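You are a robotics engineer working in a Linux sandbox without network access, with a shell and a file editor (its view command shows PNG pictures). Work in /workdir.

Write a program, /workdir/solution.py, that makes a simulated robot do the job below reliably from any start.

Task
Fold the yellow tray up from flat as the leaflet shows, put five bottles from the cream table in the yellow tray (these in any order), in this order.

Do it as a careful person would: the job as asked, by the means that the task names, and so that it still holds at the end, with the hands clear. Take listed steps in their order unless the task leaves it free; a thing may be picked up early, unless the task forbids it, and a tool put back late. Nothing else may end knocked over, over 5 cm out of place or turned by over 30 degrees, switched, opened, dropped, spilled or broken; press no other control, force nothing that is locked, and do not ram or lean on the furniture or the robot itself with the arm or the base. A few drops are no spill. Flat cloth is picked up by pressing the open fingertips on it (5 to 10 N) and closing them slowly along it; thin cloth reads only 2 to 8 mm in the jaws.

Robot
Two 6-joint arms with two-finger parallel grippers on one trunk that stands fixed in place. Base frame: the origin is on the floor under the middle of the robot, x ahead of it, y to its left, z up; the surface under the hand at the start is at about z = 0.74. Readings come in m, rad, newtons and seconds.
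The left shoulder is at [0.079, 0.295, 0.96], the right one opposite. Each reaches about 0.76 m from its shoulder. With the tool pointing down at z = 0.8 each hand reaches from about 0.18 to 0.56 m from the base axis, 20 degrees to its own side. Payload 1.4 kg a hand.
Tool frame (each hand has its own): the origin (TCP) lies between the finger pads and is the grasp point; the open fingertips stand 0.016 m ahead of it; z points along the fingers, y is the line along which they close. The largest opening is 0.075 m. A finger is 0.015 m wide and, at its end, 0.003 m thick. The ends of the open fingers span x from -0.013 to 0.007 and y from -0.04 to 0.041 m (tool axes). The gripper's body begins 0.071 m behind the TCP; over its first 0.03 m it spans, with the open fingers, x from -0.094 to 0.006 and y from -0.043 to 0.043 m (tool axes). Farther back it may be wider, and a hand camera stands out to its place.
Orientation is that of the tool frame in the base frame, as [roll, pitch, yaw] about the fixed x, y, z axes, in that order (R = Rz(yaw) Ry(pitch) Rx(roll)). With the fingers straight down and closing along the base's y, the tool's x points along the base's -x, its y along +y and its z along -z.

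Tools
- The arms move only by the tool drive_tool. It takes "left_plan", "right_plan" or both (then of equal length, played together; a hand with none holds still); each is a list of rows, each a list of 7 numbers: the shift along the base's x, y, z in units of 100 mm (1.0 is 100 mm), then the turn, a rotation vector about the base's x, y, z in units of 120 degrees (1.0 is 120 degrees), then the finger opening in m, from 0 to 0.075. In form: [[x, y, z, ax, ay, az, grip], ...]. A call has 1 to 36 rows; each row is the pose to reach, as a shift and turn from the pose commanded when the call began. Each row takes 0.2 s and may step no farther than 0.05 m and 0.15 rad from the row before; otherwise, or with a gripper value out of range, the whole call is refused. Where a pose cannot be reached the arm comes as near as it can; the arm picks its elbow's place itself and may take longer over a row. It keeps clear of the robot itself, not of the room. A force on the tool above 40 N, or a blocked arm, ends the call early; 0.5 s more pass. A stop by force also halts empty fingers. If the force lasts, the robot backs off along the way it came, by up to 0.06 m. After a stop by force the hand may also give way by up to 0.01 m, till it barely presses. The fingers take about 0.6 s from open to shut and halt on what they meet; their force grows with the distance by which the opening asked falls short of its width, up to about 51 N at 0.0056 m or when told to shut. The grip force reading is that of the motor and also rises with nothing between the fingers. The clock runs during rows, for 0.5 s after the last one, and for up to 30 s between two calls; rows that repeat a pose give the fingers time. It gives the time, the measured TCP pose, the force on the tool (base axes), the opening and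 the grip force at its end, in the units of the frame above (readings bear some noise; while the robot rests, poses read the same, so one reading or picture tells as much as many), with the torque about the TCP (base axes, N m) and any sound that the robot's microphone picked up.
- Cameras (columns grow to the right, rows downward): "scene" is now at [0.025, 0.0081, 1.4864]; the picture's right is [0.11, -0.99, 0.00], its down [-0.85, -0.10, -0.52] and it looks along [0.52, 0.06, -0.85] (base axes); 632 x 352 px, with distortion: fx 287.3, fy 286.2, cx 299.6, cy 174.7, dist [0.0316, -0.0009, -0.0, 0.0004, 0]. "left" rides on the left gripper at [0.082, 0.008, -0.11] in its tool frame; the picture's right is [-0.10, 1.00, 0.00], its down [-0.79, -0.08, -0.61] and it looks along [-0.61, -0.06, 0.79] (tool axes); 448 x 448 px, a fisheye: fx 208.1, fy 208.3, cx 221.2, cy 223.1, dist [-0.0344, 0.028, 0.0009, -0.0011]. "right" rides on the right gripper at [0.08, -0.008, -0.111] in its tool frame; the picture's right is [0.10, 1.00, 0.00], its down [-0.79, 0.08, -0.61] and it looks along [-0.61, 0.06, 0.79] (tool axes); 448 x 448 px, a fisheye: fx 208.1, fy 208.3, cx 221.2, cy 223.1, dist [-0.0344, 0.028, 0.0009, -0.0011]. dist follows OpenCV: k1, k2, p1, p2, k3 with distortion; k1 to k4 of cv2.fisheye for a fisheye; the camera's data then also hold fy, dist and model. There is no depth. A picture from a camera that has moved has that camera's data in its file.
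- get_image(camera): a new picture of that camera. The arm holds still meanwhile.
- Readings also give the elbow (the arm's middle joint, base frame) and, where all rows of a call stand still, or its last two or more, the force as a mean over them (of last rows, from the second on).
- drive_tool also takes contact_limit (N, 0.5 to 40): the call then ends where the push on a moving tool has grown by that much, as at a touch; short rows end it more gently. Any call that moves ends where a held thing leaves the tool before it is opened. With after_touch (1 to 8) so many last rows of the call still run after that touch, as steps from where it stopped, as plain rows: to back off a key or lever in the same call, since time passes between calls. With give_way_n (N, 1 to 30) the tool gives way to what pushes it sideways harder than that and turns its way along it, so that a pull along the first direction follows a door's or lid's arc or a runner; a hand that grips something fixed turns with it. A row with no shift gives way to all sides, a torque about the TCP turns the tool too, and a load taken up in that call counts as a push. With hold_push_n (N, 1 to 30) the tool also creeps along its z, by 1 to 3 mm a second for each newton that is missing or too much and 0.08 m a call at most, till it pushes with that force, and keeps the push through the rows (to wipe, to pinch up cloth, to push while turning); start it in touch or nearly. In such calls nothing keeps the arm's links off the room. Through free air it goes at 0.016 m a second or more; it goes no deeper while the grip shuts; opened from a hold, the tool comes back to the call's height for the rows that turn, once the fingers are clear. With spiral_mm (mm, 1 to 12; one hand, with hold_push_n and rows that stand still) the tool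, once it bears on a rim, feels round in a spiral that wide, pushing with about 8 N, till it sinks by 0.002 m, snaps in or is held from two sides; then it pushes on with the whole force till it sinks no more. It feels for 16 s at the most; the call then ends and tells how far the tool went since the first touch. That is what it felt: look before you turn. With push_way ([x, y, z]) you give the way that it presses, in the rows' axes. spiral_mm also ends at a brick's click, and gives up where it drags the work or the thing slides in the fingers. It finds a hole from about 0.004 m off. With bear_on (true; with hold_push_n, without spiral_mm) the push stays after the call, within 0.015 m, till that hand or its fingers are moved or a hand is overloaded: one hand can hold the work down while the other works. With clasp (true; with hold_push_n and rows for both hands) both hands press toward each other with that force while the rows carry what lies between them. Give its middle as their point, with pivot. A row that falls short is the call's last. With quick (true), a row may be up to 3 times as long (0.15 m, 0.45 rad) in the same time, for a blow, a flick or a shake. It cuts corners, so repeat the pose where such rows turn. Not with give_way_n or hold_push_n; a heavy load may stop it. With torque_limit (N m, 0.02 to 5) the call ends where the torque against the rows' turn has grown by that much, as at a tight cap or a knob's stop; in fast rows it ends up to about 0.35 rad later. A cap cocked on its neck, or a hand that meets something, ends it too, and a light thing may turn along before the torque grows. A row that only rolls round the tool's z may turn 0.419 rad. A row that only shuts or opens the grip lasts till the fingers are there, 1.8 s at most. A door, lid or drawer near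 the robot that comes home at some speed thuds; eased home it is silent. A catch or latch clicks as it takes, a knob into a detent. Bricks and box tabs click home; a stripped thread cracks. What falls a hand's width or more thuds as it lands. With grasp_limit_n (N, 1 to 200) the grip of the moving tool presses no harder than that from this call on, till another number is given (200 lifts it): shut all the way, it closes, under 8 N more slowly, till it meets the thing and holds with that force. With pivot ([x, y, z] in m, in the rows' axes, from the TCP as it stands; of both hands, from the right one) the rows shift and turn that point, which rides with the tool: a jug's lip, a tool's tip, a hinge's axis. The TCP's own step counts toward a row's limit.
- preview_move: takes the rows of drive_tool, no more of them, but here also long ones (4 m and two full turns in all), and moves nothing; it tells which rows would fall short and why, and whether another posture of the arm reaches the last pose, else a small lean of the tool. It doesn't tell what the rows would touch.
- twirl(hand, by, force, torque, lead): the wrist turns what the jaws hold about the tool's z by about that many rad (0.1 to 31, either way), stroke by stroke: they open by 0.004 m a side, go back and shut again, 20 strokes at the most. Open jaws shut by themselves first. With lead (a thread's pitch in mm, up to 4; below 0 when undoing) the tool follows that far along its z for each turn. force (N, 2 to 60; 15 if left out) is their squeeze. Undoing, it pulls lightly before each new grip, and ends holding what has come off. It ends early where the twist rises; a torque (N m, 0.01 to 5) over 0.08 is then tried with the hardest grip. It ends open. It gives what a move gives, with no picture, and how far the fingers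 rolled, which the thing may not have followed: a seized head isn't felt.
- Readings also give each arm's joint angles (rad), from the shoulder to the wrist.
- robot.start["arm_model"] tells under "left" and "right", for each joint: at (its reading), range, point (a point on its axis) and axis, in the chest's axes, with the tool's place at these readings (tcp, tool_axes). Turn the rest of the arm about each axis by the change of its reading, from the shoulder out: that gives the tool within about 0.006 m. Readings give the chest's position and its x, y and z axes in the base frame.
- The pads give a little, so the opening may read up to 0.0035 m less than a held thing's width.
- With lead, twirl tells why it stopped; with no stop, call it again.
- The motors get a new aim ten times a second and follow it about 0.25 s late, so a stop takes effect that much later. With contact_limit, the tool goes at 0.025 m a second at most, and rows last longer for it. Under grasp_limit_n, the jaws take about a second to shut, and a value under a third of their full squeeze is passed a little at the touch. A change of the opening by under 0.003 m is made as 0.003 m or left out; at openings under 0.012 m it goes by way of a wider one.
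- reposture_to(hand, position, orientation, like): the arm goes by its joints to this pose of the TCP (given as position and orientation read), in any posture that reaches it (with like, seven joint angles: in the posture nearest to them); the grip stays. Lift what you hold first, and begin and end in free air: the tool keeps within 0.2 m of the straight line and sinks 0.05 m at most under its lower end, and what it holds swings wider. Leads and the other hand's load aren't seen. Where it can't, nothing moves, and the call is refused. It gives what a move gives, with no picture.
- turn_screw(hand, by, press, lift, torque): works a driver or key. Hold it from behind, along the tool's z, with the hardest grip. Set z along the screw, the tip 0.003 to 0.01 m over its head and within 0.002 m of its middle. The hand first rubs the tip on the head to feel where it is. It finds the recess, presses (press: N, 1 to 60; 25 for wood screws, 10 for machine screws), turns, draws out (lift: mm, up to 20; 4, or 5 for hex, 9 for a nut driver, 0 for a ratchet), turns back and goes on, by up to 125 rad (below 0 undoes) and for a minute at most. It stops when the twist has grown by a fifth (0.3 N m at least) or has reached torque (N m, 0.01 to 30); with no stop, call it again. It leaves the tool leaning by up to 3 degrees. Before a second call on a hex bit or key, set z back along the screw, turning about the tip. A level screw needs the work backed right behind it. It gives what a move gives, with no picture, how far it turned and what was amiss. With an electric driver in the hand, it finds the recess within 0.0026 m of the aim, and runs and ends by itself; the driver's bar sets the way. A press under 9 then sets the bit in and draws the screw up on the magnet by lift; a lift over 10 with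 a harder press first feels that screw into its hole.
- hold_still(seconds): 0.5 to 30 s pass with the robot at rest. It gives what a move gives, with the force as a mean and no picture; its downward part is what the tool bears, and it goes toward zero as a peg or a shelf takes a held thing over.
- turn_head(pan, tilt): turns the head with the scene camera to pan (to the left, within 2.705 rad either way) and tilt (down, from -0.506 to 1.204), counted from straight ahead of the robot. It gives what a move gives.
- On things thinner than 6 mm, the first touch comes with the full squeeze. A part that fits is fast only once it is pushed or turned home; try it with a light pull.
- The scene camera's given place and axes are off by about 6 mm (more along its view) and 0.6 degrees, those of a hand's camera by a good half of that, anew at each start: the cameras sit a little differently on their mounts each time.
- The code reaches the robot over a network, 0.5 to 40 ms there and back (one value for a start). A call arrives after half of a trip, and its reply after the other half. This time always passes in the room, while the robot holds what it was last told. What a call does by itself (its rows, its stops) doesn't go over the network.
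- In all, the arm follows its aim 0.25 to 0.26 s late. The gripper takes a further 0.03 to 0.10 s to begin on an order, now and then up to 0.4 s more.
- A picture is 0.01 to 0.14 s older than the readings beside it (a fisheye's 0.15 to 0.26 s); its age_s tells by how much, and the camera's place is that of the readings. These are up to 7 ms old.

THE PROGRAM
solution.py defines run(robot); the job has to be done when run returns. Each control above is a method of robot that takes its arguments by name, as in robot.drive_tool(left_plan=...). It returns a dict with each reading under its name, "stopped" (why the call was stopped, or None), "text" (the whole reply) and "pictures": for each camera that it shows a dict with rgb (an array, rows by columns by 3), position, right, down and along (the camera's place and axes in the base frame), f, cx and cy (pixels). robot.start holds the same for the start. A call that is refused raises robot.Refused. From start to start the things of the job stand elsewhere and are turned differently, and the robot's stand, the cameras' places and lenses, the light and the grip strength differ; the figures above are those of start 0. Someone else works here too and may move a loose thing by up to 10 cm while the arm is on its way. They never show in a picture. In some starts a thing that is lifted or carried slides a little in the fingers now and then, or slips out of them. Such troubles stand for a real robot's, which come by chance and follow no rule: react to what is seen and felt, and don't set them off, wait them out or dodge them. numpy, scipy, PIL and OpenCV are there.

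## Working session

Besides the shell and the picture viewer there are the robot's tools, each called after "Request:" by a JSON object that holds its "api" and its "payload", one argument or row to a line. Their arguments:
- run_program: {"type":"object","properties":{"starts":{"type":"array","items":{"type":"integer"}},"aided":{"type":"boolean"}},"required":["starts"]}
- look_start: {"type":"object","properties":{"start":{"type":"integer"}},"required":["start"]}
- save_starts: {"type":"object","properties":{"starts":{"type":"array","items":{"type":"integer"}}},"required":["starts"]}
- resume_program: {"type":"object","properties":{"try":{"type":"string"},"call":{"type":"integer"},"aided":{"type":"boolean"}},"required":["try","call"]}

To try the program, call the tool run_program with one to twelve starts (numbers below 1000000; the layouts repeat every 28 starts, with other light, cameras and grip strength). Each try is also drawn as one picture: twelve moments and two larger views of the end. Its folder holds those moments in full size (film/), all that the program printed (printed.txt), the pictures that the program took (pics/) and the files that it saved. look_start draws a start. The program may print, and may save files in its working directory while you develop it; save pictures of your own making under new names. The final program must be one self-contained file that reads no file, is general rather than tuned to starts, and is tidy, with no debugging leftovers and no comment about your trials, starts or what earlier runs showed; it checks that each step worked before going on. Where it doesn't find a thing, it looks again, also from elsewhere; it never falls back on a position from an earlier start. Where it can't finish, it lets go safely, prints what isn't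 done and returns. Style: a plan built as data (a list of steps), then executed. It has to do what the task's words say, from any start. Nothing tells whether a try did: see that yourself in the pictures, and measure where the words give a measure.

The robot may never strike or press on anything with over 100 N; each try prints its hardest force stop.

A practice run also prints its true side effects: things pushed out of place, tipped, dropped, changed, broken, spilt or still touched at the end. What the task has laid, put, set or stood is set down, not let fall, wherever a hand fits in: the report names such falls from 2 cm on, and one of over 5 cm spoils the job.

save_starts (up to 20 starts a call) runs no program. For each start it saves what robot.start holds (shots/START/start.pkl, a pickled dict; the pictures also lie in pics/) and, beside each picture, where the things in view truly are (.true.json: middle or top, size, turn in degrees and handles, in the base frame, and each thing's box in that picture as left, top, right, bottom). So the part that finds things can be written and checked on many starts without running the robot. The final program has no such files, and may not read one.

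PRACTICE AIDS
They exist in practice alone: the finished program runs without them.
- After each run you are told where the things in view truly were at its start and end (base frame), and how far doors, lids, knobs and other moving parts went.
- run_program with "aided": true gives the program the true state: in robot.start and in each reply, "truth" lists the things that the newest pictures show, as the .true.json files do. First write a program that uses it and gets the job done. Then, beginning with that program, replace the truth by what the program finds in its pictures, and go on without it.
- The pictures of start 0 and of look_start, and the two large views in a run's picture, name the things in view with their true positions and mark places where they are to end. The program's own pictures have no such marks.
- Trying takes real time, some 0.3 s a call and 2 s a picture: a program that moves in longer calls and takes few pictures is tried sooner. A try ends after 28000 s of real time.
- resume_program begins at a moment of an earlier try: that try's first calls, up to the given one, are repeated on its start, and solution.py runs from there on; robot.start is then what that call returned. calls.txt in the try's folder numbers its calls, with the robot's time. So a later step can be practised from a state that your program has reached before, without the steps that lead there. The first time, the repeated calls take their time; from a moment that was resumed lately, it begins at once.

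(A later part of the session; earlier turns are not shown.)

```bash
cd /workdir && cat src/e_tray.py src/f_sight.py
```

```text
# ---------------------------------------------------------------- the tray's pattern
# Tray frame: origin under the floor's middle, x across (away from the robot), y along (to the left).
# s = -1 or 1 names the near or far long wall, e = -1 or 1 the right or left end.

CARD = .003
HALF_WIDTH, HALF_LENGTH = .069, .113        # the floor, to its creases
WALL, EAR_ROOT, EAR, OUTER, TOP, INNER = .0483, .110, .066, .0485, .0065, .047
FLAP = OUTER + TOP + INNER


def pattern():
    """Each panel's parent, hinge point, hinge axis and outline in the flat blank."""
    w, n, z = HALF_WIDTH, HALF_LENGTH, CARD / 2
    ridge, lip = n + OUTER, n + OUTER + TOP
    panels = {'floor': (None, None, None, A([(w, -n), (w, n), (-w, n), (-w, -n)]))}
    for s in (1, -1):
        outline = A([(w, -.1115), (w + WALL, -.1115), (w + WALL, .1115), (w, .1115)])
        panels['wall', s] = 'floor', A([s * w, 0, z]), -s * Y, outline * [s, 1]
        for e in (1, -1):
            outline = A([(.1155, .110), (.113, .150), (.0997, .176), (.0765, .176), (.0727, .172), (.0727, .110)])
            panels['ear', s, e] = ('wall', s), A([0, e * EAR_ROOT, z]), e * X, outline * [s, e]
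    for e in (1, -1):
        for name, parent, y0, y1, x0, x1 in (('outer', 'floor', n, ridge, .0705, .0705),
                                             ('top', ('outer', e), ridge, lip, .067, .067),
                                             ('inner', ('top', e), lip, lip + INNER, .0667, .0638)):
            panels[name, e] = parent, A([0, e * y0, z]), e * X, A([(x0, y0), (x1, y1), (-x1, y1), (-x0, y0)]) * [1, e]
    return panels


def hangs_on(name, hinge):
    return name == hinge or (name != 'floor' and hangs_on(PANELS[name][0], hinge))


PANELS = pattern()
NAMES = list(PANELS)
HINGES = NAMES[1:]
MOVES = {hinge: A([hangs_on(name, hinge) for name in NAMES]) for hinge in HINGES}
BOUNDS = np.hstack([[[*outline.min(0), 0], [*outline.max(0), CARD]] for *_, outline in PANELS.values()]).astype(np.float32)


def rim():
    """Points along the cut edges, creases and slots: place, outward direction, panel, whether cut."""
    cut = {'wall': (1,), 'ear': (0, 1, 2, 4), 'outer': (0, 2), 'top': (), 'inner': (0, 1, 2)}
    bent = {'wall': (3,), 'ear': (5,), 'outer': (1, 3), 'top': (1, 3), 'inner': (3,)}
    rows = []
    for index, name in enumerate(HINGES, 1):
        outline = PANELS[name][3]
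        for edge in cut[name[0]] + bent[name[0]]:
            a, b = outline[edge], outline[(edge + 1) % len(outline)]
            out = unit([b[1] - a[1], a[0] - b[0]])
            out *= np.sign(out @ (a - outline.mean(0)))
            count = max(2, round(np.linalg.norm(b - a) / .007))
            for f in (np.arange(count) + .7) / (count + .4):
                p = a + (b - a) * f
                on_tab = name[0] == 'inner' and edge == 1 and .021 < abs(p[0]) < .052
                if not on_tab:
                    rows.append(([*p, 0], [*out, 0], index, edge in cut[name[0]]))
    for s, e, x in itertools.product((1, -1), (1, -1), (.027, .036, .046)):
        rows.append(([s * x, e * .1045, 0], e * Y, 0, True))
    return [A(column) for column in zip(*rows)]


RIM = rim()


def end_shape(e, outer, top, inner):
    return {('outer', e): outer, ('top', e): top, ('inner', e): inner}


@functools.lru_cache(256)
def fold(angles):
    """Axes and origins of all panels in the tray frame."""
    out = {'floor': (np.eye(3), np.zeros(3))}
    for name, angle in zip(HINGES, angles):
        parent, point, axis, _ = PANELS[name]
        (R, t), bend = out[parent], about(axis, angle)
        out[name] = R @ bend, t + R @ (point - bend @ point)
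    return [A(column) for column in zip(*out.values())]


class Tray:
    """Where the tray is and how far each crease is folded (degrees)."""

    def __init__(self, centre, yaw, angles=None):
        self.centre, self.yaw = A(centre, float), yaw
        self.angles = {**dict.fromkeys(HINGES, 0.), **(angles or {})}

    @property
    def T(self):
        return about(UP, self.yaw)

    def folded(self, angles):
        return Tray(self.centre, self.yaw, {**self.angles, **angles})

    def at(self, p):
        return self.centre + A(p, float) @ self.T.T

    def local(self, p):
        return (p - self.centre) @ self.T

    def place(self, ways):
        """Waypoints given in the tray frame, in the base frame."""
        T = self.T
        return [way.but(p=self.centre + T @ way.p, R=T @ way.R, force=T @ way.force) for way in ways]

    def frames(self):
        """Axes and origins of all panels in the base frame."""
        R, t = fold(tuple(self.angles[name] for name in HINGES))
        return self.T @ R, self.at(t)

    def outlines(self):
        """Each panel's corners in the base frame."""
        return [np.c_[outline, np.full(len(outline), CARD / 2)] @ R.T + t
                for (*_, outline), R, t in zip(PANELS.values(), *self.frames())]

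    def rim(self):
        R, t = (part[RIM[2][::2]] for part in self.frames())
        return (R @ RIM[0][::2, :, None])[..., 0] + t

    def distances(self, points):
        """From each point to each panel."""
        R, t = self.frames()
        local = (points.reshape(-1, 3) @ np.hstack(R) - (t[:, None] @ R).ravel()).astype(np.float32)
        local -= np.clip(local, *BOUNDS)
        return np.sqrt(local ** 2 @ np.eye(len(R), dtype=np.float32).repeat(3, 0)).reshape(*points.shape[:-1], -1)


def cast(frames, eye, rays):
    """Distance along each ray to the first panel that it meets."""
    nearest = np.full(len(rays), np.inf)
    for (*_, outline), R, t in zip(PANELS.values(), *frames):
        o, d = (eye - t) @ R, rays @ R
        reach = (CARD * (o[2] > CARD / 2) - o[2]) / np.where(abs(d[:, 2]) < 1e-9, 1e-9, d[:, 2])
        rel = (o[:2] + d[:, :2] * reach[:, None])[:, None] - outline
        edge = np.roll(outline, -1, 0) - outline
        turns = edge[:, 0] * rel[..., 1] - edge[:, 1] * rel[..., 0]
        hit = (reach > 0) & ((turns >= 0).all(1) | (turns <= 0).all(1))
        nearest[hit] = np.minimum(nearest, reach)[hit]
    return nearest


# ---------------------------------------------------------------- seeing the tray

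class Edges:
    """The rim points that a camera should see, and the nearest edge of the card across each in its picture."""

    def __init__(self, camera, frames, radius, panels=None):
        keep = slice(None) if panels is None else panels[RIM[2]]
        points, out, panel, cut = (column[keep] for column in RIM)
        R, t, eye = frames[0][panel], frames[1][panel], camera.p
        normal, out = R[:, :, 2], (R @ out[..., None])[..., 0]
        points = (R @ (points + np.outer(dot(eye - t, normal) > CARD / 2, CARD * UP))[..., None])[..., 0] + t
        distance, ray, inside = np.linalg.norm(points - eye, axis=1), unit(points - eye), points - out * .002 - eye
        behind, before = np.split(cast(frames, eye, unit(np.r_[points + out * .003 - eye, inside])), 2)
        outline, face = np.isinf(behind), -dot(ray, out) * CARD / distance * camera.f[0]
        pixels = camera.project(points)
        seen = ((before > np.linalg.norm(inside, axis=1) - .002) & (abs(dot(ray, normal)) > .15)
                & (outline | (cut & (face > 1.5)) | (panel == 0)) & (sample(camera.hidden, pixels, 1, 0) == 0))
        self.points, self.panel, self.cut, self.outline, pixels, out, normal = (
            column[seen] for column in (points, panel, cut, outline, pixels, out, normal))
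        slopes = (camera.project(self.points[:, None] + 1e-4 * np.eye(3)) - pixels[:, None]) / 1e-4
        along = unit((np.cross(normal, out)[:, None] @ slopes)[:, 0] + 1e-9)
        across = along[:, ::-1] * [1, -1]
        across *= np.sign(dot(across, (out[:, None] @ slopes)[:, 0]))[:, None]
        self.slope = (slopes @ across[..., None])[..., 0]
        steps = np.arange(-radius - 3, radius + 3.01, .5)
        line = pixels[:, None] + across[:, None] * steps[:, None]
        value = sum(sample(camera.yellow, line + along[:, None] * k) for k in (-1.5, 0, 1.5)) / 3
        card, hidden = sample(camera.card, line), sample(camera.hidden, line, 1, 0)
        drop, where, row = value[:, :-4] - value[:, 4:], steps[2:-2], np.arange(len(pixels))
        share = drop / (value[:, :-4] + 25) * card[:, :-4] * (1 - hidden[:, 4:])
        best = np.argmax((np.minimum(share, .3 + .2 * share) * (1 - .3 * abs(where) / radius))[:, 4:-4], 1) + 4
        near = best[:, None] + np.arange(-3, 4)
        weight = np.maximum(drop[row[:, None], near] - .4 * drop[row, best][:, None], 0)
        self.off = dot(weight, where[near]) / (weight.sum(1) + 1e-6)
        bare = card[row, np.minimum(best + 8, len(steps) - 1)] < .7
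        self.found = (share[row, best] > .15) & (bare | ~self.outline)
        self.pixels, self.across = pixels, across
        self.missing = ((card + hidden)[:, :len(steps) // 2].max(1) < .5)
        self.surplus = self.outline & (card[:, len(steps) // 2:].min(1) > .7)

    def score(self):
        """How well the picture bears the rim out."""
        return (self.found * np.where(self.outline, 1, .6) * np.where(self.cut, 1, .4)).sum() - 2 * self.missing.sum() - self.surplus.sum()


def track(tray, cameras, free=(), radii=(12, 8, 6, 4, 3, 3)):
    """Shift the tray, bend the free creases and nudge the cameras until the rim lies on the pictures' edges.

    Gives, for each camera, how many rim points it should see and how many agree."""
    first = 3 + len(free)
    doubt = np.r_[.01, .01, .05, [.2] * len(free), np.concatenate([camera.doubt for camera in cameras])]
    total = np.zeros(len(doubt))
    for radius in radii:
        frames, rows, offs, trust = tray.frames(), [], [], []
        edges = [Edges(camera, frames, radius * (1 if camera.fisheye else .6)) for camera in cameras]
        for k, (camera, edge) in enumerate(zip(cameras, edges)):
            p, g, panel = edge.points[edge.found], edge.slope[edge.found], edge.panel[edge.found]
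            J = np.zeros((len(p), len(doubt)))
            J[:, :3] = np.c_[g[:, :2], np.cross(p - tray.centre, g)[:, 2]]
            for i, hinge in enumerate(free, 3):
                (_, point, axis, _), (R, t) = PANELS[hinge], (part[NAMES.index(hinge)] for part in frames)
                J[:, i] = np.cross(p - R @ point - t, g) @ R @ axis * MOVES[hinge][panel]
            J[:, first + 6 * k:][:, :6] = -np.c_[g, np.cross(p - camera.p, g)]
            rows.append(J)
            offs.append(edge.off[edge.found])
            trust.append((np.where(edge.cut, 1, .15) * np.where(edge.outline, 1, .4))[edge.found])
        J, off, trust, step = np.concatenate(rows), np.concatenate(offs), np.concatenate(trust), 0 * total
        for spread in radius * A([.8, .5, .3, .2]):
            weight = trust / (spread ** 2 + (off - J @ step) ** 2) * .5
            step = np.linalg.solve(J.T * weight @ J + np.diag(doubt ** -2.), J.T * weight @ off - total / doubt ** 2)
        total += step
        tray.centre, tray.yaw = tray.centre + [*step[:2], 0], tray.yaw + math.degrees(step[2])
        for hinge, bend in zip(free, step[3:]):
            tray.angles[hinge] += math.degrees(bend)
        for camera, nudge in zip(cameras, step[first:].reshape(-1, 6)):
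            camera.p, camera.R = camera.p + nudge[:3], turn(nudge[3:]) @ camera.R
    return A([(len(edge.off), (edge.found & (abs(edge.off) < 1.5)).sum()) for edge in edges])


def guess(tray, cameras, hinge):
    """Try a crease at all angles and keep the one that the pictures bear out best; in doubt, the one expected.

    An end that was rolled in before is tried at all stages between sprung open and shut."""
    shapes = [{hinge: angle} for angle in np.arange(-4, 113, 4.)]
    if hinge[0] == 'outer' and tray.angles['top', hinge[1]] > 20:
        shapes = [end_shape(hinge[1], *bends) for bends in np.linspace((42, 50, 56), (90, 78, 101), 13)]
    scores = [sum(Edges(camera, frames, 4 if camera.fisheye else 1.5, MOVES[hinge]).score() for camera in cameras)
              for frames in (tray.folded(shape).frames() for shape in shapes)]
    scores = np.convolve(np.pad(scores, 1, 'edge'), [.3, 1, .3], 'valid') - [.1 * abs(shape[hinge] - tray.angles[hinge]) for shape in shapes]
    tray.angles.update(shapes[np.argmax(scores)])


class Map:
    """A grid over the table's plane, rows along x and columns along y."""

    def __init__(self, low, high, z, cell):
        self.low, self.cell = A(low, float), cell
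        self.x, self.y = (np.arange(a, b, cell) for a, b in zip(low, high))
        self.points = np.stack(np.broadcast_arrays(self.x[:, None], self.y, z), -1)

    def draw(self, polygons):
        image = np.zeros(self.points.shape[:2], np.uint8)
        for corners in polygons:
            cv2.fillConvexPoly(image, np.round((corners[:, :2] - self.low) / self.cell * 16).astype(np.int32)[:, ::-1], 1, shift=4)
        return image


def locate(tray, camera, yaws):
    """Search the whole table for the tray, in the shape that it is thought to have."""
    z, cell, half = tray.centre[2], .004, .28
    table, patch = Map([-.1, -.6], [1.1, .8], z, cell), Map(tray.centre[:2] - half, tray.centre[:2] + half, z, cell)
    pixels = camera.project(table.points)
    card = ((2 * sample(camera.card, pixels) - 1) * (1 - sample(camera.hidden, pixels, 1, 0))).astype(np.float32)
    matches = []
    for yaw in yaws:
        shadow = patch.draw([camera.p + (corners - camera.p) * (z - camera.p[2]) / (corners[:, 2:] - camera.p[2])
                             for corners in Tray(tray.centre, yaw, tray.angles).outlines()])
        template = 2 * shadow.astype(np.float32) - cv2.dilate(shadow, np.ones((9, 9), np.uint8))
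        _, score, _, (column, row) = cv2.minMaxLoc(cv2.matchTemplate(card, template, cv2.TM_CCORR))
        matches.append((score / abs(template).sum(), yaw, table.points[row, column] + [half, half, 0]))
    score, tray.yaw, tray.centre = max(matches, key=lambda match: match[0])
    return score


def mount_shift(arm, cameras):
    """How far a hand camera sits from its given place, by where it shows the open fingertips; None if it does not."""
    tips = A([[.0083, y - .0007, .0119] for y in (-.0385, .0385)])
    shifts, (p, R) = [], arm.mount
    for camera in cameras:
        pixels = [fingertip_pixel(camera, near) for near in camera.project(tips, p, R)]
        if all(pixel is not None for pixel in pixels):
            fit = least_squares(lambda x: (camera.project(tips, p + x, R) - pixels).ravel(), np.zeros(3))
            if abs(fit.fun).max() < 1:
                shifts.append(fit.x)
    return np.median(shifts, 0) if shifts else None


def calibrate(views, blank):
    """Fit the arms' joint offsets and play and their cameras' mounts to their views of the blank, and give its place.

    For each arm, views lists cameras, each with the tray as it was fitted to that camera alone."""
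    data = [(arm, mount_shift(arm, [camera for camera, _ in pairs]),
             *map(A, zip(*[(camera.read, camera.heading, seen.local(camera.p), seen.T.T @ camera.R) for camera, seen in pairs])))
            for arm, pairs in views.items()]

    def placed(x):
        return Tray(blank.centre + [*x[:2], 0], blank.yaw + math.degrees(x[2]))

    def misfit(x):
        tray, errors = placed(x), [x[:3] / [.01, .01, .015]]
        for (arm, shift, read, heading, p_seen, R_seen), own in zip(data, x[3:].reshape(-1, 18)):
            p, R = arm.chain.fk(read + own[:6] - own[6:12] * heading)[:2]
            place, axes = arm.mounted(own[12:15], own[15:])
            errors += [(p + R @ place - tray.at(p_seen)).ravel() / .0015,
                       rotvec(R @ axes @ np.swapaxes(tray.T @ R_seen, 1, 2)).ravel() / .006,
                       own[:6] / [.015, .015, .02, .04, .04, .04], (own[6:12] - .005) / .004, own[15:] / .004,
                       own[12:15] / .003 if shift is None else (own[12:15] - shift) / .0002]
        return np.concatenate(errors)

    start = np.concatenate([np.zeros(3)] + [np.r_[arm.offset, arm.play, arm.mount_shift, arm.mount_turn] for arm in views])
    x = least_squares(misfit, start, loss='soft_l1', x_scale=.01).x
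    for arm, own in zip(views, x[3:].reshape(-1, 18)):
        arm.goal = arm.goal + own[:6] - arm.offset
        arm.offset, arm.play, arm.mount_shift, arm.mount_turn = own[:6], np.maximum(own[6:12], 0), own[12:15], own[15:]
    return placed(x)
```

```bash
cd /workdir && cat src/g_room.py src/h_moves.py
```

```text
# ---------------------------------------------------------------- the bottles

RADIUS, HEIGHT = .019, .076
# Marks on and round a bottle: height, sideways offset, radius, and the three hues there as against the table's.
STRIPES = ((.006, -.36, .06, -.3), (.016, -.18, -.08, -.17), (.025, -.09, -.4, -.33), (.035, .72, .06, -.28),
           (.042, .5, .54, -.15), (.052, .09, .66, 0))
MARKS = A([(h, w, RADIUS, *hues) for h, *hues in STRIPES for w in (-.014, 0, .014)]
          + [(HEIGHT, w, 0, -.06, -.14, .1) for w in (-.008, 0, .008)]
          + [(h, w, 0, 0, 0, 0) for h in (.005, .028, .048) for w in (-.024, .024)]
          + [(-.007, w, RADIUS, 0, 0, 0) for w in (-.008, .008)])


class Bottle:
    def __init__(self, foot, axis=UP):
        self.foot, self.axis = A(foot, float), A(axis, float)

    @property
    def middle(self):
        return self.foot + self.axis * HEIGHT / 2

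    @property
    def standing(self):
        return self.axis[2] > .5

    def seen_from(self, tray):
        return Bottle(tray.local(self.foot), self.axis @ tray.T)

    def distance(self, points):
        offset = points - self.foot
        along = offset @ self.axis
        out = np.sqrt(abs(dot(offset, offset) - along ** 2))
        return np.hypot(np.maximum(out - RADIUS, 0), np.maximum(np.maximum(along - HEIGHT, -along), 0))


def likeness(cameras, tray, feet, axes):
    """How well the pictures correlate with a bottle at each of these places; near and clear views count most."""
    total, weights = 0, .02
    for camera in cameras:
        side = unit(np.cross(axes, camera.p - feet))
        height, offset, radius = MARKS.T[:3, :, None]
        points = (feet[:, None] + axes[:, None] * height + side[:, None] * offset
                  + np.cross(side, axes)[:, None] * np.sqrt(np.maximum(radius ** 2 - offset ** 2, 0)))
        pixels, line = camera.project(points), feet + axes * .025 - camera.p
        distance = np.linalg.norm(line, axis=1)
        covered = cast(tray.frames(), camera.p, unit(line)) < distance - RADIUS
        shown = (1 - sample(camera.hidden, pixels, 1, 0))[..., None] + 1e-9
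        seen, model = (shown * (hues - (shown * hues).sum(1, keepdims=True) / shown.sum(1, keepdims=True))
                       for hues in (np.stack([sample(hue, pixels) for hue in camera.hues], -1), MARKS[:, 3:]))
        weight = shown.mean((1, 2)) ** 4 * ~covered * np.minimum(.3 / distance, 2) ** 3
        total = total + weight * (seen * model).sum((1, 2)) / np.sqrt(((seen ** 2).sum((1, 2)) + .1) * ((model ** 2).sum((1, 2)) + .1))
        weights = weights + weight
    return total / weights


def refine(bottle, cameras, tray, spans=(.012, .003)):
    """Move a bottle to where it fits the pictures best, and tell how well."""
    for span in spans:
        shifts = A(list(itertools.product(*[np.linspace(-span, span, 9)] * 2, [0] if bottle.standing else span * A([-900, -450, 0, 450, 900]))))
        axes = Rotation.from_rotvec(np.radians(shifts[:, 2:]) * UP).apply(bottle.axis)
        middles = bottle.middle + shifts * [1, 1, 0]
        scores = likeness(cameras, tray, middles - axes * HEIGHT / 2, axes)
        weight = np.maximum(scores - scores.max() + .04, 0)
        bottle.axis = unit(weight @ axes)
        bottle.foot = weight @ middles / weight.sum() - bottle.axis * HEIGHT / 2
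    return scores.max()


# ---------------------------------------------------------------- the room

FINGERS = 2 * len(FINGER)
BACK = np.r_[np.tile(.016 - FINGER[:, 2], 2), np.full(len(RADII) - FINGERS, .1)]    # how far behind the fingertips
BULK = RADII + np.interp(BACK, [0, .03, .1], [0, .002, .008])


class Room:
    """The table's edges, the leaflet and the bottles, as the cameras show them."""

    def __init__(self, tray):
        """Until it is surveyed, the room is taken to be as tight as the blank allows."""
        x, y, self.z = tray.centre
        self.near, self.left, self.right, self.bottles = x - .1, max(y + .34, .39), y - .34, []
        self.leaflet = np.eye(2), A([x + .14, y - .3, 0]), A([x + .4, y + .3, self.z + .28])

    def gaps(self, spheres, radii=BULK):
        """From each sphere to the robot's stand, its arms' pedestals, the wall, the counter and the leaflet."""
        axes, low, high = self.leaflet
        turned = np.concatenate([spheres[..., :2] @ axes, spheres[..., 2:]], -1)
        mirrored = np.where([0, 1, 0], abs(spheres), spheres)
        return np.min([box_distance(spheres, [-1, -1, 0], [.158, 1, .865]), self.left - spheres[..., 1],
                       box_distance(mirrored, [.079, .295, 0], [.079, .295, .96]) - .06,
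                       box_distance(spheres, [self.near + .02, -2, 0], [2, self.right - .03, self.z + .13]),
                       box_distance(turned, low, high)], 0) - radii

    def find_edges(self, cameras, tray):
        grid = Map(tray.centre[:2] - [.35, .6], tray.centre[:2] + [.2, .6], self.z, .004)
        lights, (x, y, _) = [], tray.centre
        for camera in cameras:
            pixels = camera.project(grid.points)
            useless = (sample(camera.arms, pixels, 1, 0) > 0) | (grown(sample(camera.card, pixels) > .5, 2) > 0)
            lights.append(np.where(useless, np.nan, np.log(sample(camera.light, pixels) + 10)))
        self.near = self.edge(lights[0][::-1, abs(grid.y - y) < .3], grid.x[::-1], x - .08)
        band = (grid.x > self.near + .01) & (grid.x < self.near + .25)
        self.left = self.edge(lights[1][band].T, grid.y, y + .25)
        self.right = self.edge(lights[0][band].T[::-1], grid.y[::-1], y - .25)

    @staticmethod
    def edge(light, places, begin):
        """The first place from begin on where most of a band of the table turns dark."""
        drop = np.ma.masked_invalid(light[:-4] - light[4:])
        drop = np.ma.median(drop, axis=1).filled(0) * (drop.count(axis=1) >= 5)
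        for i in range(np.argmin(abs(places - begin)), len(drop) - 4):
            if drop[i] > .12:
                return places[i + 2 + np.argmax(drop[i:i + 4])]
        raise Trouble('an edge of the table was not found')

    def find_leaflet(self, camera, tray):
        """The leaflet's foot is the strongest straight line a little short of its yellow drawings."""
        grid = Map([tray.centre[0] + .1, self.right], [tray.centre[0] + .55, self.left + .1], self.z, .004)
        drawn = (sample(camera.card, camera.project(grid.points)) > .3) & (grown(grid.draw(tray.outlines()), 4) == 0)
        for bottle in self.bottles:
            drawn &= bottle.distance(camera.p + (grid.points - camera.p) * (1 - .05 / (camera.p[2] - self.z))) > .02
        points = grid.points[cv2.morphologyEx(drawn.astype(np.uint8), cv2.MORPH_OPEN, np.ones((3, 3), np.uint8)) > 0]
        if len(points) < 200:
            raise Trouble('the leaflet was not found')
        lines = []
        for yaw in range(-36, 37, 2):
            axes = about(UP, yaw)
            local = points @ axes
            front = np.percentile(local[:, 0], 1)
            strip = Map([front - .1, -.13], [front - .004, .13], self.z, .003)
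            places = (strip.points + Y * local[local[:, 0] < front + .1, 1].mean()) @ axes.T
            pixels = camera.project(places)
            light = np.log(sample(camera.light, pixels) + 10)
            profile = np.stack([light, 3 * sample(camera.yellow, pixels) / np.exp(light)])
            usable = (grown(sample(camera.card, pixels) > .2, 2) + sample(camera.hidden, pixels, 1, 0) == 0) & (tray.distances(places).min(-1) > .012)
            step = abs(np.median((profile[:, 2:] - profile[:, :-2]) * (usable[2:] & usable[:-2]), axis=2)).sum(0)
            lines.append((step.max(), strip.x[1 + np.argmax(step)], axes))
        _, front, axes = max(lines, key=lambda line: line[0])
        eye, local = camera.p @ axes, points @ axes
        upright = eye + (local - eye) * ((front + .03 - eye[0]) / (local[:, 0] - eye[0]))[:, None]
        low, high = np.percentile(upright[:, 1], [1, 99])
        self.leaflet = axes[:2, :2], A([front - .008, low - .025, 0]), A([front + .15, high + .04, self.z + .28])

    def find_bottles(self, cameras, tray):
        """Look for bottles, standing or lying, wherever something red shows."""
        grid = Map([self.near, self.right], [self.near + .6, self.left], self.z, .005)
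        reds = [sample(camera.hues[0], camera.project(grid.points + .032 * UP), np.nan) for camera in cameras]
        places = grid.points[grown(np.any([red > np.nanmedian(red) + .35 for red in reds], 0), 4) > 0]
        poses = [(places, UP)] + [(places[::3] + UP * RADIUS - axis * HEIGHT / 2, axis)
                                  for axis in (swing(X, heading, Y) for heading in range(0, 360, 20))]
        feet, axes = np.concatenate([p for p, _ in poses]), np.concatenate([np.broadcast_to(a, p.shape) for p, a in poses])
        scores = likeness(cameras, tray, feet, axes) - .15 * (axes[:, 2] < .5) if len(feet) else np.zeros(0)
        self.bottles = []
        while len(scores) and scores.max() > .45:
            bottle = Bottle(feet[np.argmax(scores)], axes[np.argmax(scores)])
            refine(bottle, cameras, tray, (.005,))
            self.bottles.append(bottle)
            scores[np.min([bottle.distance(feet + axes * h) for h in (.015, .03, .06)], 0) < .014] = 0


# ---------------------------------------------------------------- the hands' moves, in the tray frame
# Each script takes the creases' present angles and some settings, and gives its waypoints by phase.

def posed(tilt, lean, roll=0):
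    """Tool axes: fingers down, tilted away from the robot, then leaning to the left."""
    return about(X, lean) @ aimed(0, tilt, roll)


def fingertip(R, toward, grip, corner=False):
    """The end of the pad of the finger that lies toward a direction, or that end's lower corner."""
    x = (.0073 if R[2, 0] < 0 else -.006) if corner else 0
    return A([x, math.copysign(grip / 2, R[:, 1] @ toward), TIP[2]])


def hinged(way, s, angle, **changes):
    """A waypoint given on a flat long wall, carried along as that wall is folded."""
    Q, hinge = about(-s * Y, angle), A([s * HALF_WIDTH, 0, CARD / 2])
    return way.but(p=hinge + Q @ (way.p - hinge), R=Q @ way.R, shape={**way.shape, ('wall', s): angle}, **changes)


def let_off(way, grip, back=.06, **changes):
    """Stop pressing, open, and draw back along the fingers."""
    way = way.but(force=NO_FORCE, rows=2)
    return [way, way.but(grip=grip, rows=3), way.but(-way.R[:, 2] * back, grip=grip, **changes)]


def springback(angle):
    """Where a crease comes to rest after it was bent to an angle."""
    return .59 * (angle - 10)


def pin(shape, v, u, tilt, lean):
    """Hold the blank down with the closed fingertips."""
    R = posed(tilt, lean)
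    spot = Way([v, u, CARD], R, 0, tool=fingertip(R, -UP, .0028, corner=True))
    return dict(near=[spot.but(UP * .05)], press=[spot.but(UP * .012), spot.but(rows=3), spot.but(force=-15 * UP, rows=3)])


def flick(shape, s, e, tilt, push=3):
    """Press a fingertip against the end of a flat ear and take it up by friction, so that it stays off the table."""
    out, R, ear = e * Y, posed(tilt, -8 * e), ('ear', s, e)
    root = A([s * .087, e * EAR_ROOT, 0])
    edge = Way(root + out * EAR, R, OPEN, -out * push, fingertip(R, out, OPEN, corner=True))
    arc = [edge.but(p=root + swing(out, angle) * EAR, force=-swing(out, angle) * push, shape={ear: angle})
           for angle in (.4, .8, 1.2, 1.6, 2.2, 3, 5, 9, 15, 22, 30, 38, 46)]
    beside, top = edge.but(out * .006, force=NO_FORCE), arc[-1].but(force=NO_FORCE, shape={ear: 20})
    return dict(near=[beside.but(UP * .05)], land=[beside],
                lift=[edge.but(force=edge.force - UP, rows=4), edge.but(rows=3), *arc,
                      top.but((UP + out) * .005, rows=2), top.but(UP * .01 + out * .035)])


def stroke(shape, s, e, tilt, top):
    """Scoop up a raised ear, pinch it, and swing its wall up by it."""
    ear, out, steep, grip = ('ear', s, e), e * Y, 68, .05
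    wall, first, root = shape['wall', s], min(shape[ear], steep), A([s * .092, e * EAR_ROOT, CARD / 2])
    height = hinged(Way(root + swing(out, first) * EAR, DOWN, 0), s, wall).p[2]
    begin = A([first, np.clip(height - .01, .004, .012), min(tilt, 10 + .33 * tilt)])

    def scoop(f):
        angle, depth, tilted = begin * (1 - f) + A([steep, .03, tilt]) * f
        R = posed(tilted - s * wall, e * (steep - 90))
        return Way(root + swing(out, angle) * EAR - swing(out, steep) * depth + swing(out, steep - 90) * CARD / 2,
                   R, grip, tool=fingertip(R, out, grip), shape={ear: angle})

    under, held = scoop(0), Way(root + swing(out, steep) * (EAR - .03), scoop(1).R, 0, shape={ear: steep})
    rest = hinged(held, s, max(springback(top), wall))
    return dict(near=[hinged(under.but(out * .014 + UP * .02), s, wall)],
                scoop=[hinged(way, s, wall) for way in [under.but(out * .008), *map(scoop, np.linspace(0, 1, 5))]],
                pinch=[hinged(held, s, wall, rows=5), hinged(held, s, wall, rows=3)],
                swing=[hinged(held, s, angle, force=-3 * UP) for angle in np.linspace(wall, top, 6)[1:]],
                leave=[hinged(held, s, (top + springback(top)) / 2), rest,
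                       *let_off(rest, .04, shape={**rest.shape, ear: springback(steep)})])


def clamp(shape, s, u, lean, roll, height=0., down=12):
    """Set one fingertip at the foot of a creased wall and close the other on it, which stands it upright."""
    R = posed(0, lean, roll)

    def inner(v, z, grip, force=0, **changes):
        return Way([s * v, u, CARD + z], R, grip, -UP * force, fingertip(R, -s * X, grip, corner=True), **changes)

    upright = {('wall', s): 90}
    return dict(near=[inner(.048, .075, OPEN)],
                straddle=[inner(.048, height + .008, OPEN), inner(.064, height + .003, .068, rows=2), inner(.064, height, .068, down, rows=3)],
                pinch=[inner(.066, height, 0, down, rows=14, shape=upright), inner(.066, height, 0, down, rows=3, shape=upright)])


def overfold(shape, s, e, lean, top, depth=.014):
    """Clamp a wall and its raised ear together and bend them far inward, so that the wall then stands by itself."""
    phases = clamp(shape, s, e * .112, lean, 90 * e, .01, 3)
    flat = {('ear', s, e): 0}
    held = Way([s * (HALF_WIDTH + depth), e * .112, CARD / 2], about(s * Y, 90) @ posed(0, lean, 90 * e), 0, -4 * UP, shape=flat)
    return dict(phases, swing=[hinged(held, s, angle) for angle in np.linspace(90, top, 6)],
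                leave=[*(hinged(held, s, angle) for angle in np.linspace(top, 86, 4)[1:]), *let_off(hinged(held, s, 86), .03)])


def fold_ear(shape, s, e, lean, roll):
    """Sweep an ear round with the back of one finger, then pinch it against its wall."""
    R, inward, ear, z, radius = posed(0, -e * lean, roll), -s * X, ('ear', s, e), .03, .044
    root = A([s * (HALF_WIDTH + .035 / math.tan(math.radians(shape['wall', s]))), e * EAR_ROOT, z])
    outline = A([(x, np.sign(R[:, 1] @ inward) * y, -back) for back in (0, .017)
                 for x in (.0073, -.006 - .93 * back) for y in (0, .0014 + .25 * back)]) @ R.T

    def behind(angle, gap=0, after=None):
        grip, ahead = np.interp(angle, [0, 60], [.03, OPEN]), swing(e * Y, angle + 90, inward)
        return Way(root + swing(e * Y, angle, inward) * radius - ahead * ((outline @ ahead).max() + CARD / 2 + gap),
                   R, grip, tool=fingertip(R, inward, grip), shape={ear: angle if after is None else after})

    first = min(shape[ear], 100)
    start = behind(first, .012)
    pinch = Way([s * (HALF_WIDTH - .0025), e * (EAR_ROOT - radius + .004), z], R, .012, rows=5, shape={ear: 170})
    return dict(near=[start.but(UP * .055)],
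                sweep=[start, *map(behind, np.linspace(first, 140, 12))], pinch=[pinch, pinch.but(rows=3)],
                leave=[behind(120).but(rows=4), behind(98).but(UP * .01), behind(98, after=91).but(UP * .06)])


def raise_flap(shape, e, tilt):
    """Slip a finger under an end flap while the other hand lifts the tray, and bend the flap up."""
    out, R, steep, outer = e * Y, posed(tilt, -30 * e), 60, ('outer', e)
    root = A([-.03, e * HALF_LENGTH, CARD / 2])

    def under(angle, depth, inward=0., lift=0.):
        return Way(root + swing(out, angle) * FLAP + swing(out, angle - 90) * CARD / 2 - swing(out, max(steep, angle)) * depth,
                   R, OPEN, swing(out, angle + 90) * lift - out * inward, fingertip(R, out, OPEN, corner=True), 2, {outer: angle})

    low = under(11.5, .014)
    return dict(near=[low.but(out * .025 + UP * .05, shape={})], wait=[low.but(out * .025, shape={})],
                slip=[low.but(rows=3), under(11.5, .014, 2.5).but(rows=4), under(15, .014, 2.5, 1), under(22, .014, 2.5, 1)],
                bend=[under(25, .015, 2, 2), under(35, .018, 1, 2), under(45, .02, .5, 2),
                      *(under(angle, .022, 0, 2) for angle in (55, 65, 75, 85, 90))],
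                leave=[under(75, .022, 0, 1.3), under(60, .022, 0, .6), under(45, .022),
                       under(42, .01).but(out * .015), under(50, -.02).but(out * .02, shape={outer: 42})])


def roll_end(shape, e, tilt):
    """Push a raised flap upright with the back of one finger and wrap it over the ears, the other finger outside."""
    out, ridge = e * Y, A([0, e * EAR_ROOT, .051])
    first, top, inner = (shape[name, e] for name in ('outer', 'top', 'inner'))

    def finger(p, lean, grip, bends):
        R = posed(tilt, -e * lean)
        return Way(p, R, grip, tool=fingertip(R, -out, grip), rows=2, shape=end_shape(e, *bends))

    def upright(angle):
        lean, heading = np.interp(angle, [45, 90], [30, 15]), angle + top + inner
        edge = A([0, e * HALF_LENGTH, CARD / 2]) + swing(out, angle) * OUTER + swing(out, angle + top) * TOP + swing(out, heading) * INNER
        return finger(edge + swing(out, heading - 90) * CARD - swing(out, max(104 - lean, heading)) * .016,
                      lean, np.interp(angle, [45, 90], [.01, .055]), (angle, top, inner))

    def over(angle):
        p = ridge + swing(UP, angle, -out) * .035 + swing(out, angle) * .0052
        return finger(p, np.interp(angle, [0, 90], [15, 0]), min(.06, .1145 + np.interp(angle, [120, 135, 152], [.018, .012, 0]) - p @ out),
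                      (90, min(.8 * angle, 98), angle - min(.8 * angle, 98)))

    start = upright(first)
    return dict(near=[start.but(out * .02 + UP * .03)], behind=[start.but(out * .012)],
                push=[*map(upright, np.linspace(first, 90, 5)), *map(over, np.linspace(min(top + inner, 100) + 10, 152, 14))])


def latch(shape, e, tilt):
    """Squeeze a rolled end together low down, then draw the inner wall down into its slots with a light grip."""
    low = Way([0, e * .1095, .017], posed(tilt, 0), 0, rows=3, shape=end_shape(e, 90, 78, 101))
    high = low.but(UP * .008)
    return dict(near=[low.but(UP * .06 - e * Y * .012, grip=.06)], straddle=[low.but(-e * Y * .012, grip=.06)],
                squeeze=[low.but(rows=5), low], ease=[high.but(grip=.013), high.but(grip=.013, rows=1)], nip=[high.but(rows=6)],
                drag=[low.but(UP * .005, force=-4 * UP), low.but(force=-10 * UP, rows=4), low.but(force=-10 * UP, rows=2)],
                leave=let_off(low, .03, .055))


def seat(shape, e, tilt, roll):
    """Press on a rolled end's ridge, with the fingertips' edge across it."""
    ridge = Way([0, e * .108, .052], posed(tilt, 0, roll), 0, rows=2)
    return dict(near=[ridge.but(UP * .04)], press=[ridge.but(UP * .008), ridge, ridge.but(force=-20 * UP, rows=5), ridge.but(force=-20 * UP)],
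                leave=[ridge.but(rows=3), ridge.but(UP * .04)])


def carry(shape, bottle, goal, azimuth, tilt, heading):
    """Take a bottle between the jaws, lift it, and stand it at the goal (its foot's place, and the lift needed to get there)."""
    tool, height, foot, rise = A([-.004, 0, 0]), .046 if bottle.standing else .04, A(goal[:3]), goal[3]
    grasp = Way(bottle.foot + bottle.axis * height + UP * (0 if bottle.standing else .003), aimed(azimuth, tilt), .068, tool=tool)
    righted = np.eye(3) if bottle.standing else about(np.cross(bottle.axis, UP), 90)
    down = Way(foot + UP * height, about(UP, heading - azimuth) @ righted @ grasp.R, .02, tool=tool)
    up, over = grasp.but(p=[*grasp.p[:2], height + rise], grip=.02), down.but(UP * rise)
    between = [up.but(p=up.p + (over.p - up.p) * f, R=turn(rotvec(over.R @ up.R.T) * f) @ up.R) for f in (.25, .5, .75)]

    def release(way):
        return [way.but(rows=2), way.but(grip=.052, rows=3), way.but(UP * .035, grip=.052), way.but(UP * .08, grip=.052)]

    return dict(near=[grasp.but(p=[*grasp.p[:2], .115])], down=[grasp.but(UP * .03), grasp],
                shut=[grasp.but(grip=.02, rows=7)], carry=[up, *between, over],
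                lower=[down.but(UP * .012), down.but(rows=3), down.but(force=-2 * UP, rows=2)],
                leave=release(down), back=[up, grasp.but(UP * .012, grip=.02), *release(grasp.but(grip=.02))])


# ---------------------------------------------------------------- choosing among ways to do a move

ENOUGH = .008           # more room than this is no gain


def about_at(ideal, values, price):
    """Values for a setting, each with a cost in metres of room that it would be worth giving up to avoid it."""
    return {value: abs(value - ideal) * price for value in values}


class Choice:
    """A script for one hand with all combinations of its settings; those given as dicts list values and their costs."""

    def __init__(self, side, script, shape, avoid=(), **settings):
        self.side, self.script = side, script
        tables = [values.items() if isinstance(values, dict) else [(values, 0)] for values in settings.values()]
        combinations = list(itertools.product(*tables))
        self.settings = [dict(zip(settings, (value for value, _ in row))) for row in combinations]
        self.costs = A([sum(cost for _, cost in row) for row in combinations])
        ways = [sum(script(shape, **setting).values(), []) for setting in self.settings]
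        self.p, self.R, self.grip = (A([[getattr(way, name) for way in row] for row in ways]) for name in ('tcp', 'R', 'grip'))
        hand, groups = hand_spheres(self.p, self.R, self.grip), {}
        gaps = (hand[..., 2] - BULK[:HAND])[..., BACK[:HAND] > .02].min(-1)
        for i, k in np.ndindex(gaps.shape):
            groups.setdefault(tuple(ways[i][k].shape.items()), []).append((i, k))
        first = 0 if avoid else FINGERS
        counted = (np.arange(first, HAND) >= FINGERS)[:, None] | A([name in avoid for name in NAMES])
        for bends, members in groups.items():
            members = tuple(zip(*members))
            distances = Tray(np.zeros(3), 0, {**shape, **dict(bends)}).distances(hand[members][:, first:])
            gaps[members] = np.minimum(gaps[members], (distances - BULK[first:HAND, None])[:, counted].min(-1))
        self.own = gaps.min(1)


class Work:
    """A chosen way to do a move: its margin to everything fixed, its merit, and the spheres that the arm sweeps."""

    def __init__(self, choice, index, margin, merit, spheres):
        self.side, self.script, self.setting = choice.side, choice.script, choice.settings[index]
        self.margin, self.merit, self.spheres = margin, merit, spheres

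    def phases(self, tray, **changes):
        return self.script(tray.angles, **{**self.setting, **changes})


HAND_AT = {1: 'left', -1: 'right'}
CREASED, STANDING = 37, 70          # a wall's angle from which it can be clamped, and can take its ears
TURNED_IN, LIFTED = 78, 25          # the angles from which an ear and an end flap are ready for rolling
UPRIGHT = {('wall', -1): 89, ('wall', 1): 82}


def ways_to_pin(shape, s, e):
    return Choice(HAND_AT[-e], pin, shape, [name for name in HINGES if name[0] in ('wall', 'ear')],
                  v=about_at(s * .04, s * A([0, .02, .04]), .02), u=about_at(-e * .05, -e * A([0, .05, .095, .14]), .005),
                  tilt=about_at(10, (0, 10, 25, 40), 4e-5), lean=about_at(e * 10, e * A([0, 10, 25]), 2e-5))


def ways_to_flick(shape, s, e):
    return Choice(HAND_AT[e], flick, shape, s=s, e=e, tilt=about_at(8, (-12, -5, 0, 8, 15, 22, 30), 1e-4))


def ways_to_stroke(shape, s, e):
    tops = [top for top in range(30, 91, 5) if top > shape['wall', s] + 25]
    return Choice(HAND_AT[e], stroke, shape, s=s, e=e, top=about_at(90, tops, 1e-4),
                  tilt=about_at(10, range(-30, 16, 5) if s > 0 else range(-15, 56, 5), 1e-5))


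def ways_to_clamp(shape, e):
    """The hand at end e holds the near wall."""
    return Choice(HAND_AT[e], clamp, shape, [('ear', -1, e)], s=-1, u=about_at(e * .068, e * A([.068, .052]), .05),
                  lean=about_at(-e * 20, -e * A([10, 20, 30, 40]), 1e-4), roll={-90 * e: 0, 90 * e: .002})


def ways_to_overfold(shape, e):
    """The near ear gives way if the hand brushes it."""
    return Choice(HAND_AT[e], overfold, {**shape, ('ear', -1, e): 0}, s=1, e=e,
                  lean=about_at(0, range(-30, 21, 10), 1e-4), top=about_at(146, (140, 143, 146), 7e-4))


def ways_to_fold_ear(shape, s, e):
    return Choice(HAND_AT[e], fold_ear, shape, s=s, e=e, lean=about_at(15, (5, 15, 25), 1e-4), roll={90 * s * e: 0, -90 * s * e: .001})


def ways_at_flap(script, shape, e):
    return Choice(HAND_AT[e], script, shape, e=e, tilt=about_at(10, (0, 10, 20, 30), 1e-4))


def ways_to_seat(shape, e):
    return Choice(HAND_AT[e], seat, shape, e=e, tilt=about_at(5, (-5, 5, 15, 25), 1e-4), roll={-90 * e: 0, 90 * e: .0005})


def ways_to_carry(side, tray, shoulder, bottle, goals, headings):
    """A lying bottle is taken aslant, so that the hand is aslant the other way when the bottle stands."""
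    own = bottle.seen_from(tray)
    bearing, axis = (math.degrees(math.atan2(v[1], v[0])) for v in (own.foot - tray.local(shoulder), own.axis))
    azimuths = about_at(bearing, bearing + np.arange(-80, 81, 20), 1e-5) if own.standing else {axis: 0, axis - math.copysign(180, axis): 0}
    tilts = about_at(10, (0, 15, 30, 42), 4e-5) if own.standing else dict.fromkeys((-42, -35, 38, 46), 0)
    return Choice(side, carry, tray.angles, HINGES, bottle=own, goal=goals, azimuth=azimuths, tilt=tilts, heading=about_at(0, headings, 1e-5))


def work_ahead(shape, stage):
    """The moves of a stage ('wall', or an end), each with the shape that the tray will have by then."""
    if stage == 'wall':
        shape = {**shape, ('wall', -1): 89}
        return [ways_to_overfold({**shape, ('wall', 1): 42}, 1), ways_to_flick(shape, 1, 1),
                *(ways_to_stroke({**shape, ('wall', 1): wall, ('ear', 1, 1): ear}, 1, 1) for wall, ear in ((0, 16), (24, 36)))]
    shape = {**shape, **UPRIGHT}
    eared = {**shape, ('ear', 1, stage): 90, ('ear', -1, stage): 90}
    choices = [ways_to_fold_ear(shape, s, stage) for s in (1, -1) if shape['ear', s, stage] <= TURNED_IN]
    if shape['outer', stage] <= LIFTED:
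        choices.append(ways_at_flap(raise_flap, eared, stage))
    return choices + [ways_at_flap(roll_end, {**eared, **end_shape(stage, 42, 0, 0)}, stage)]
```

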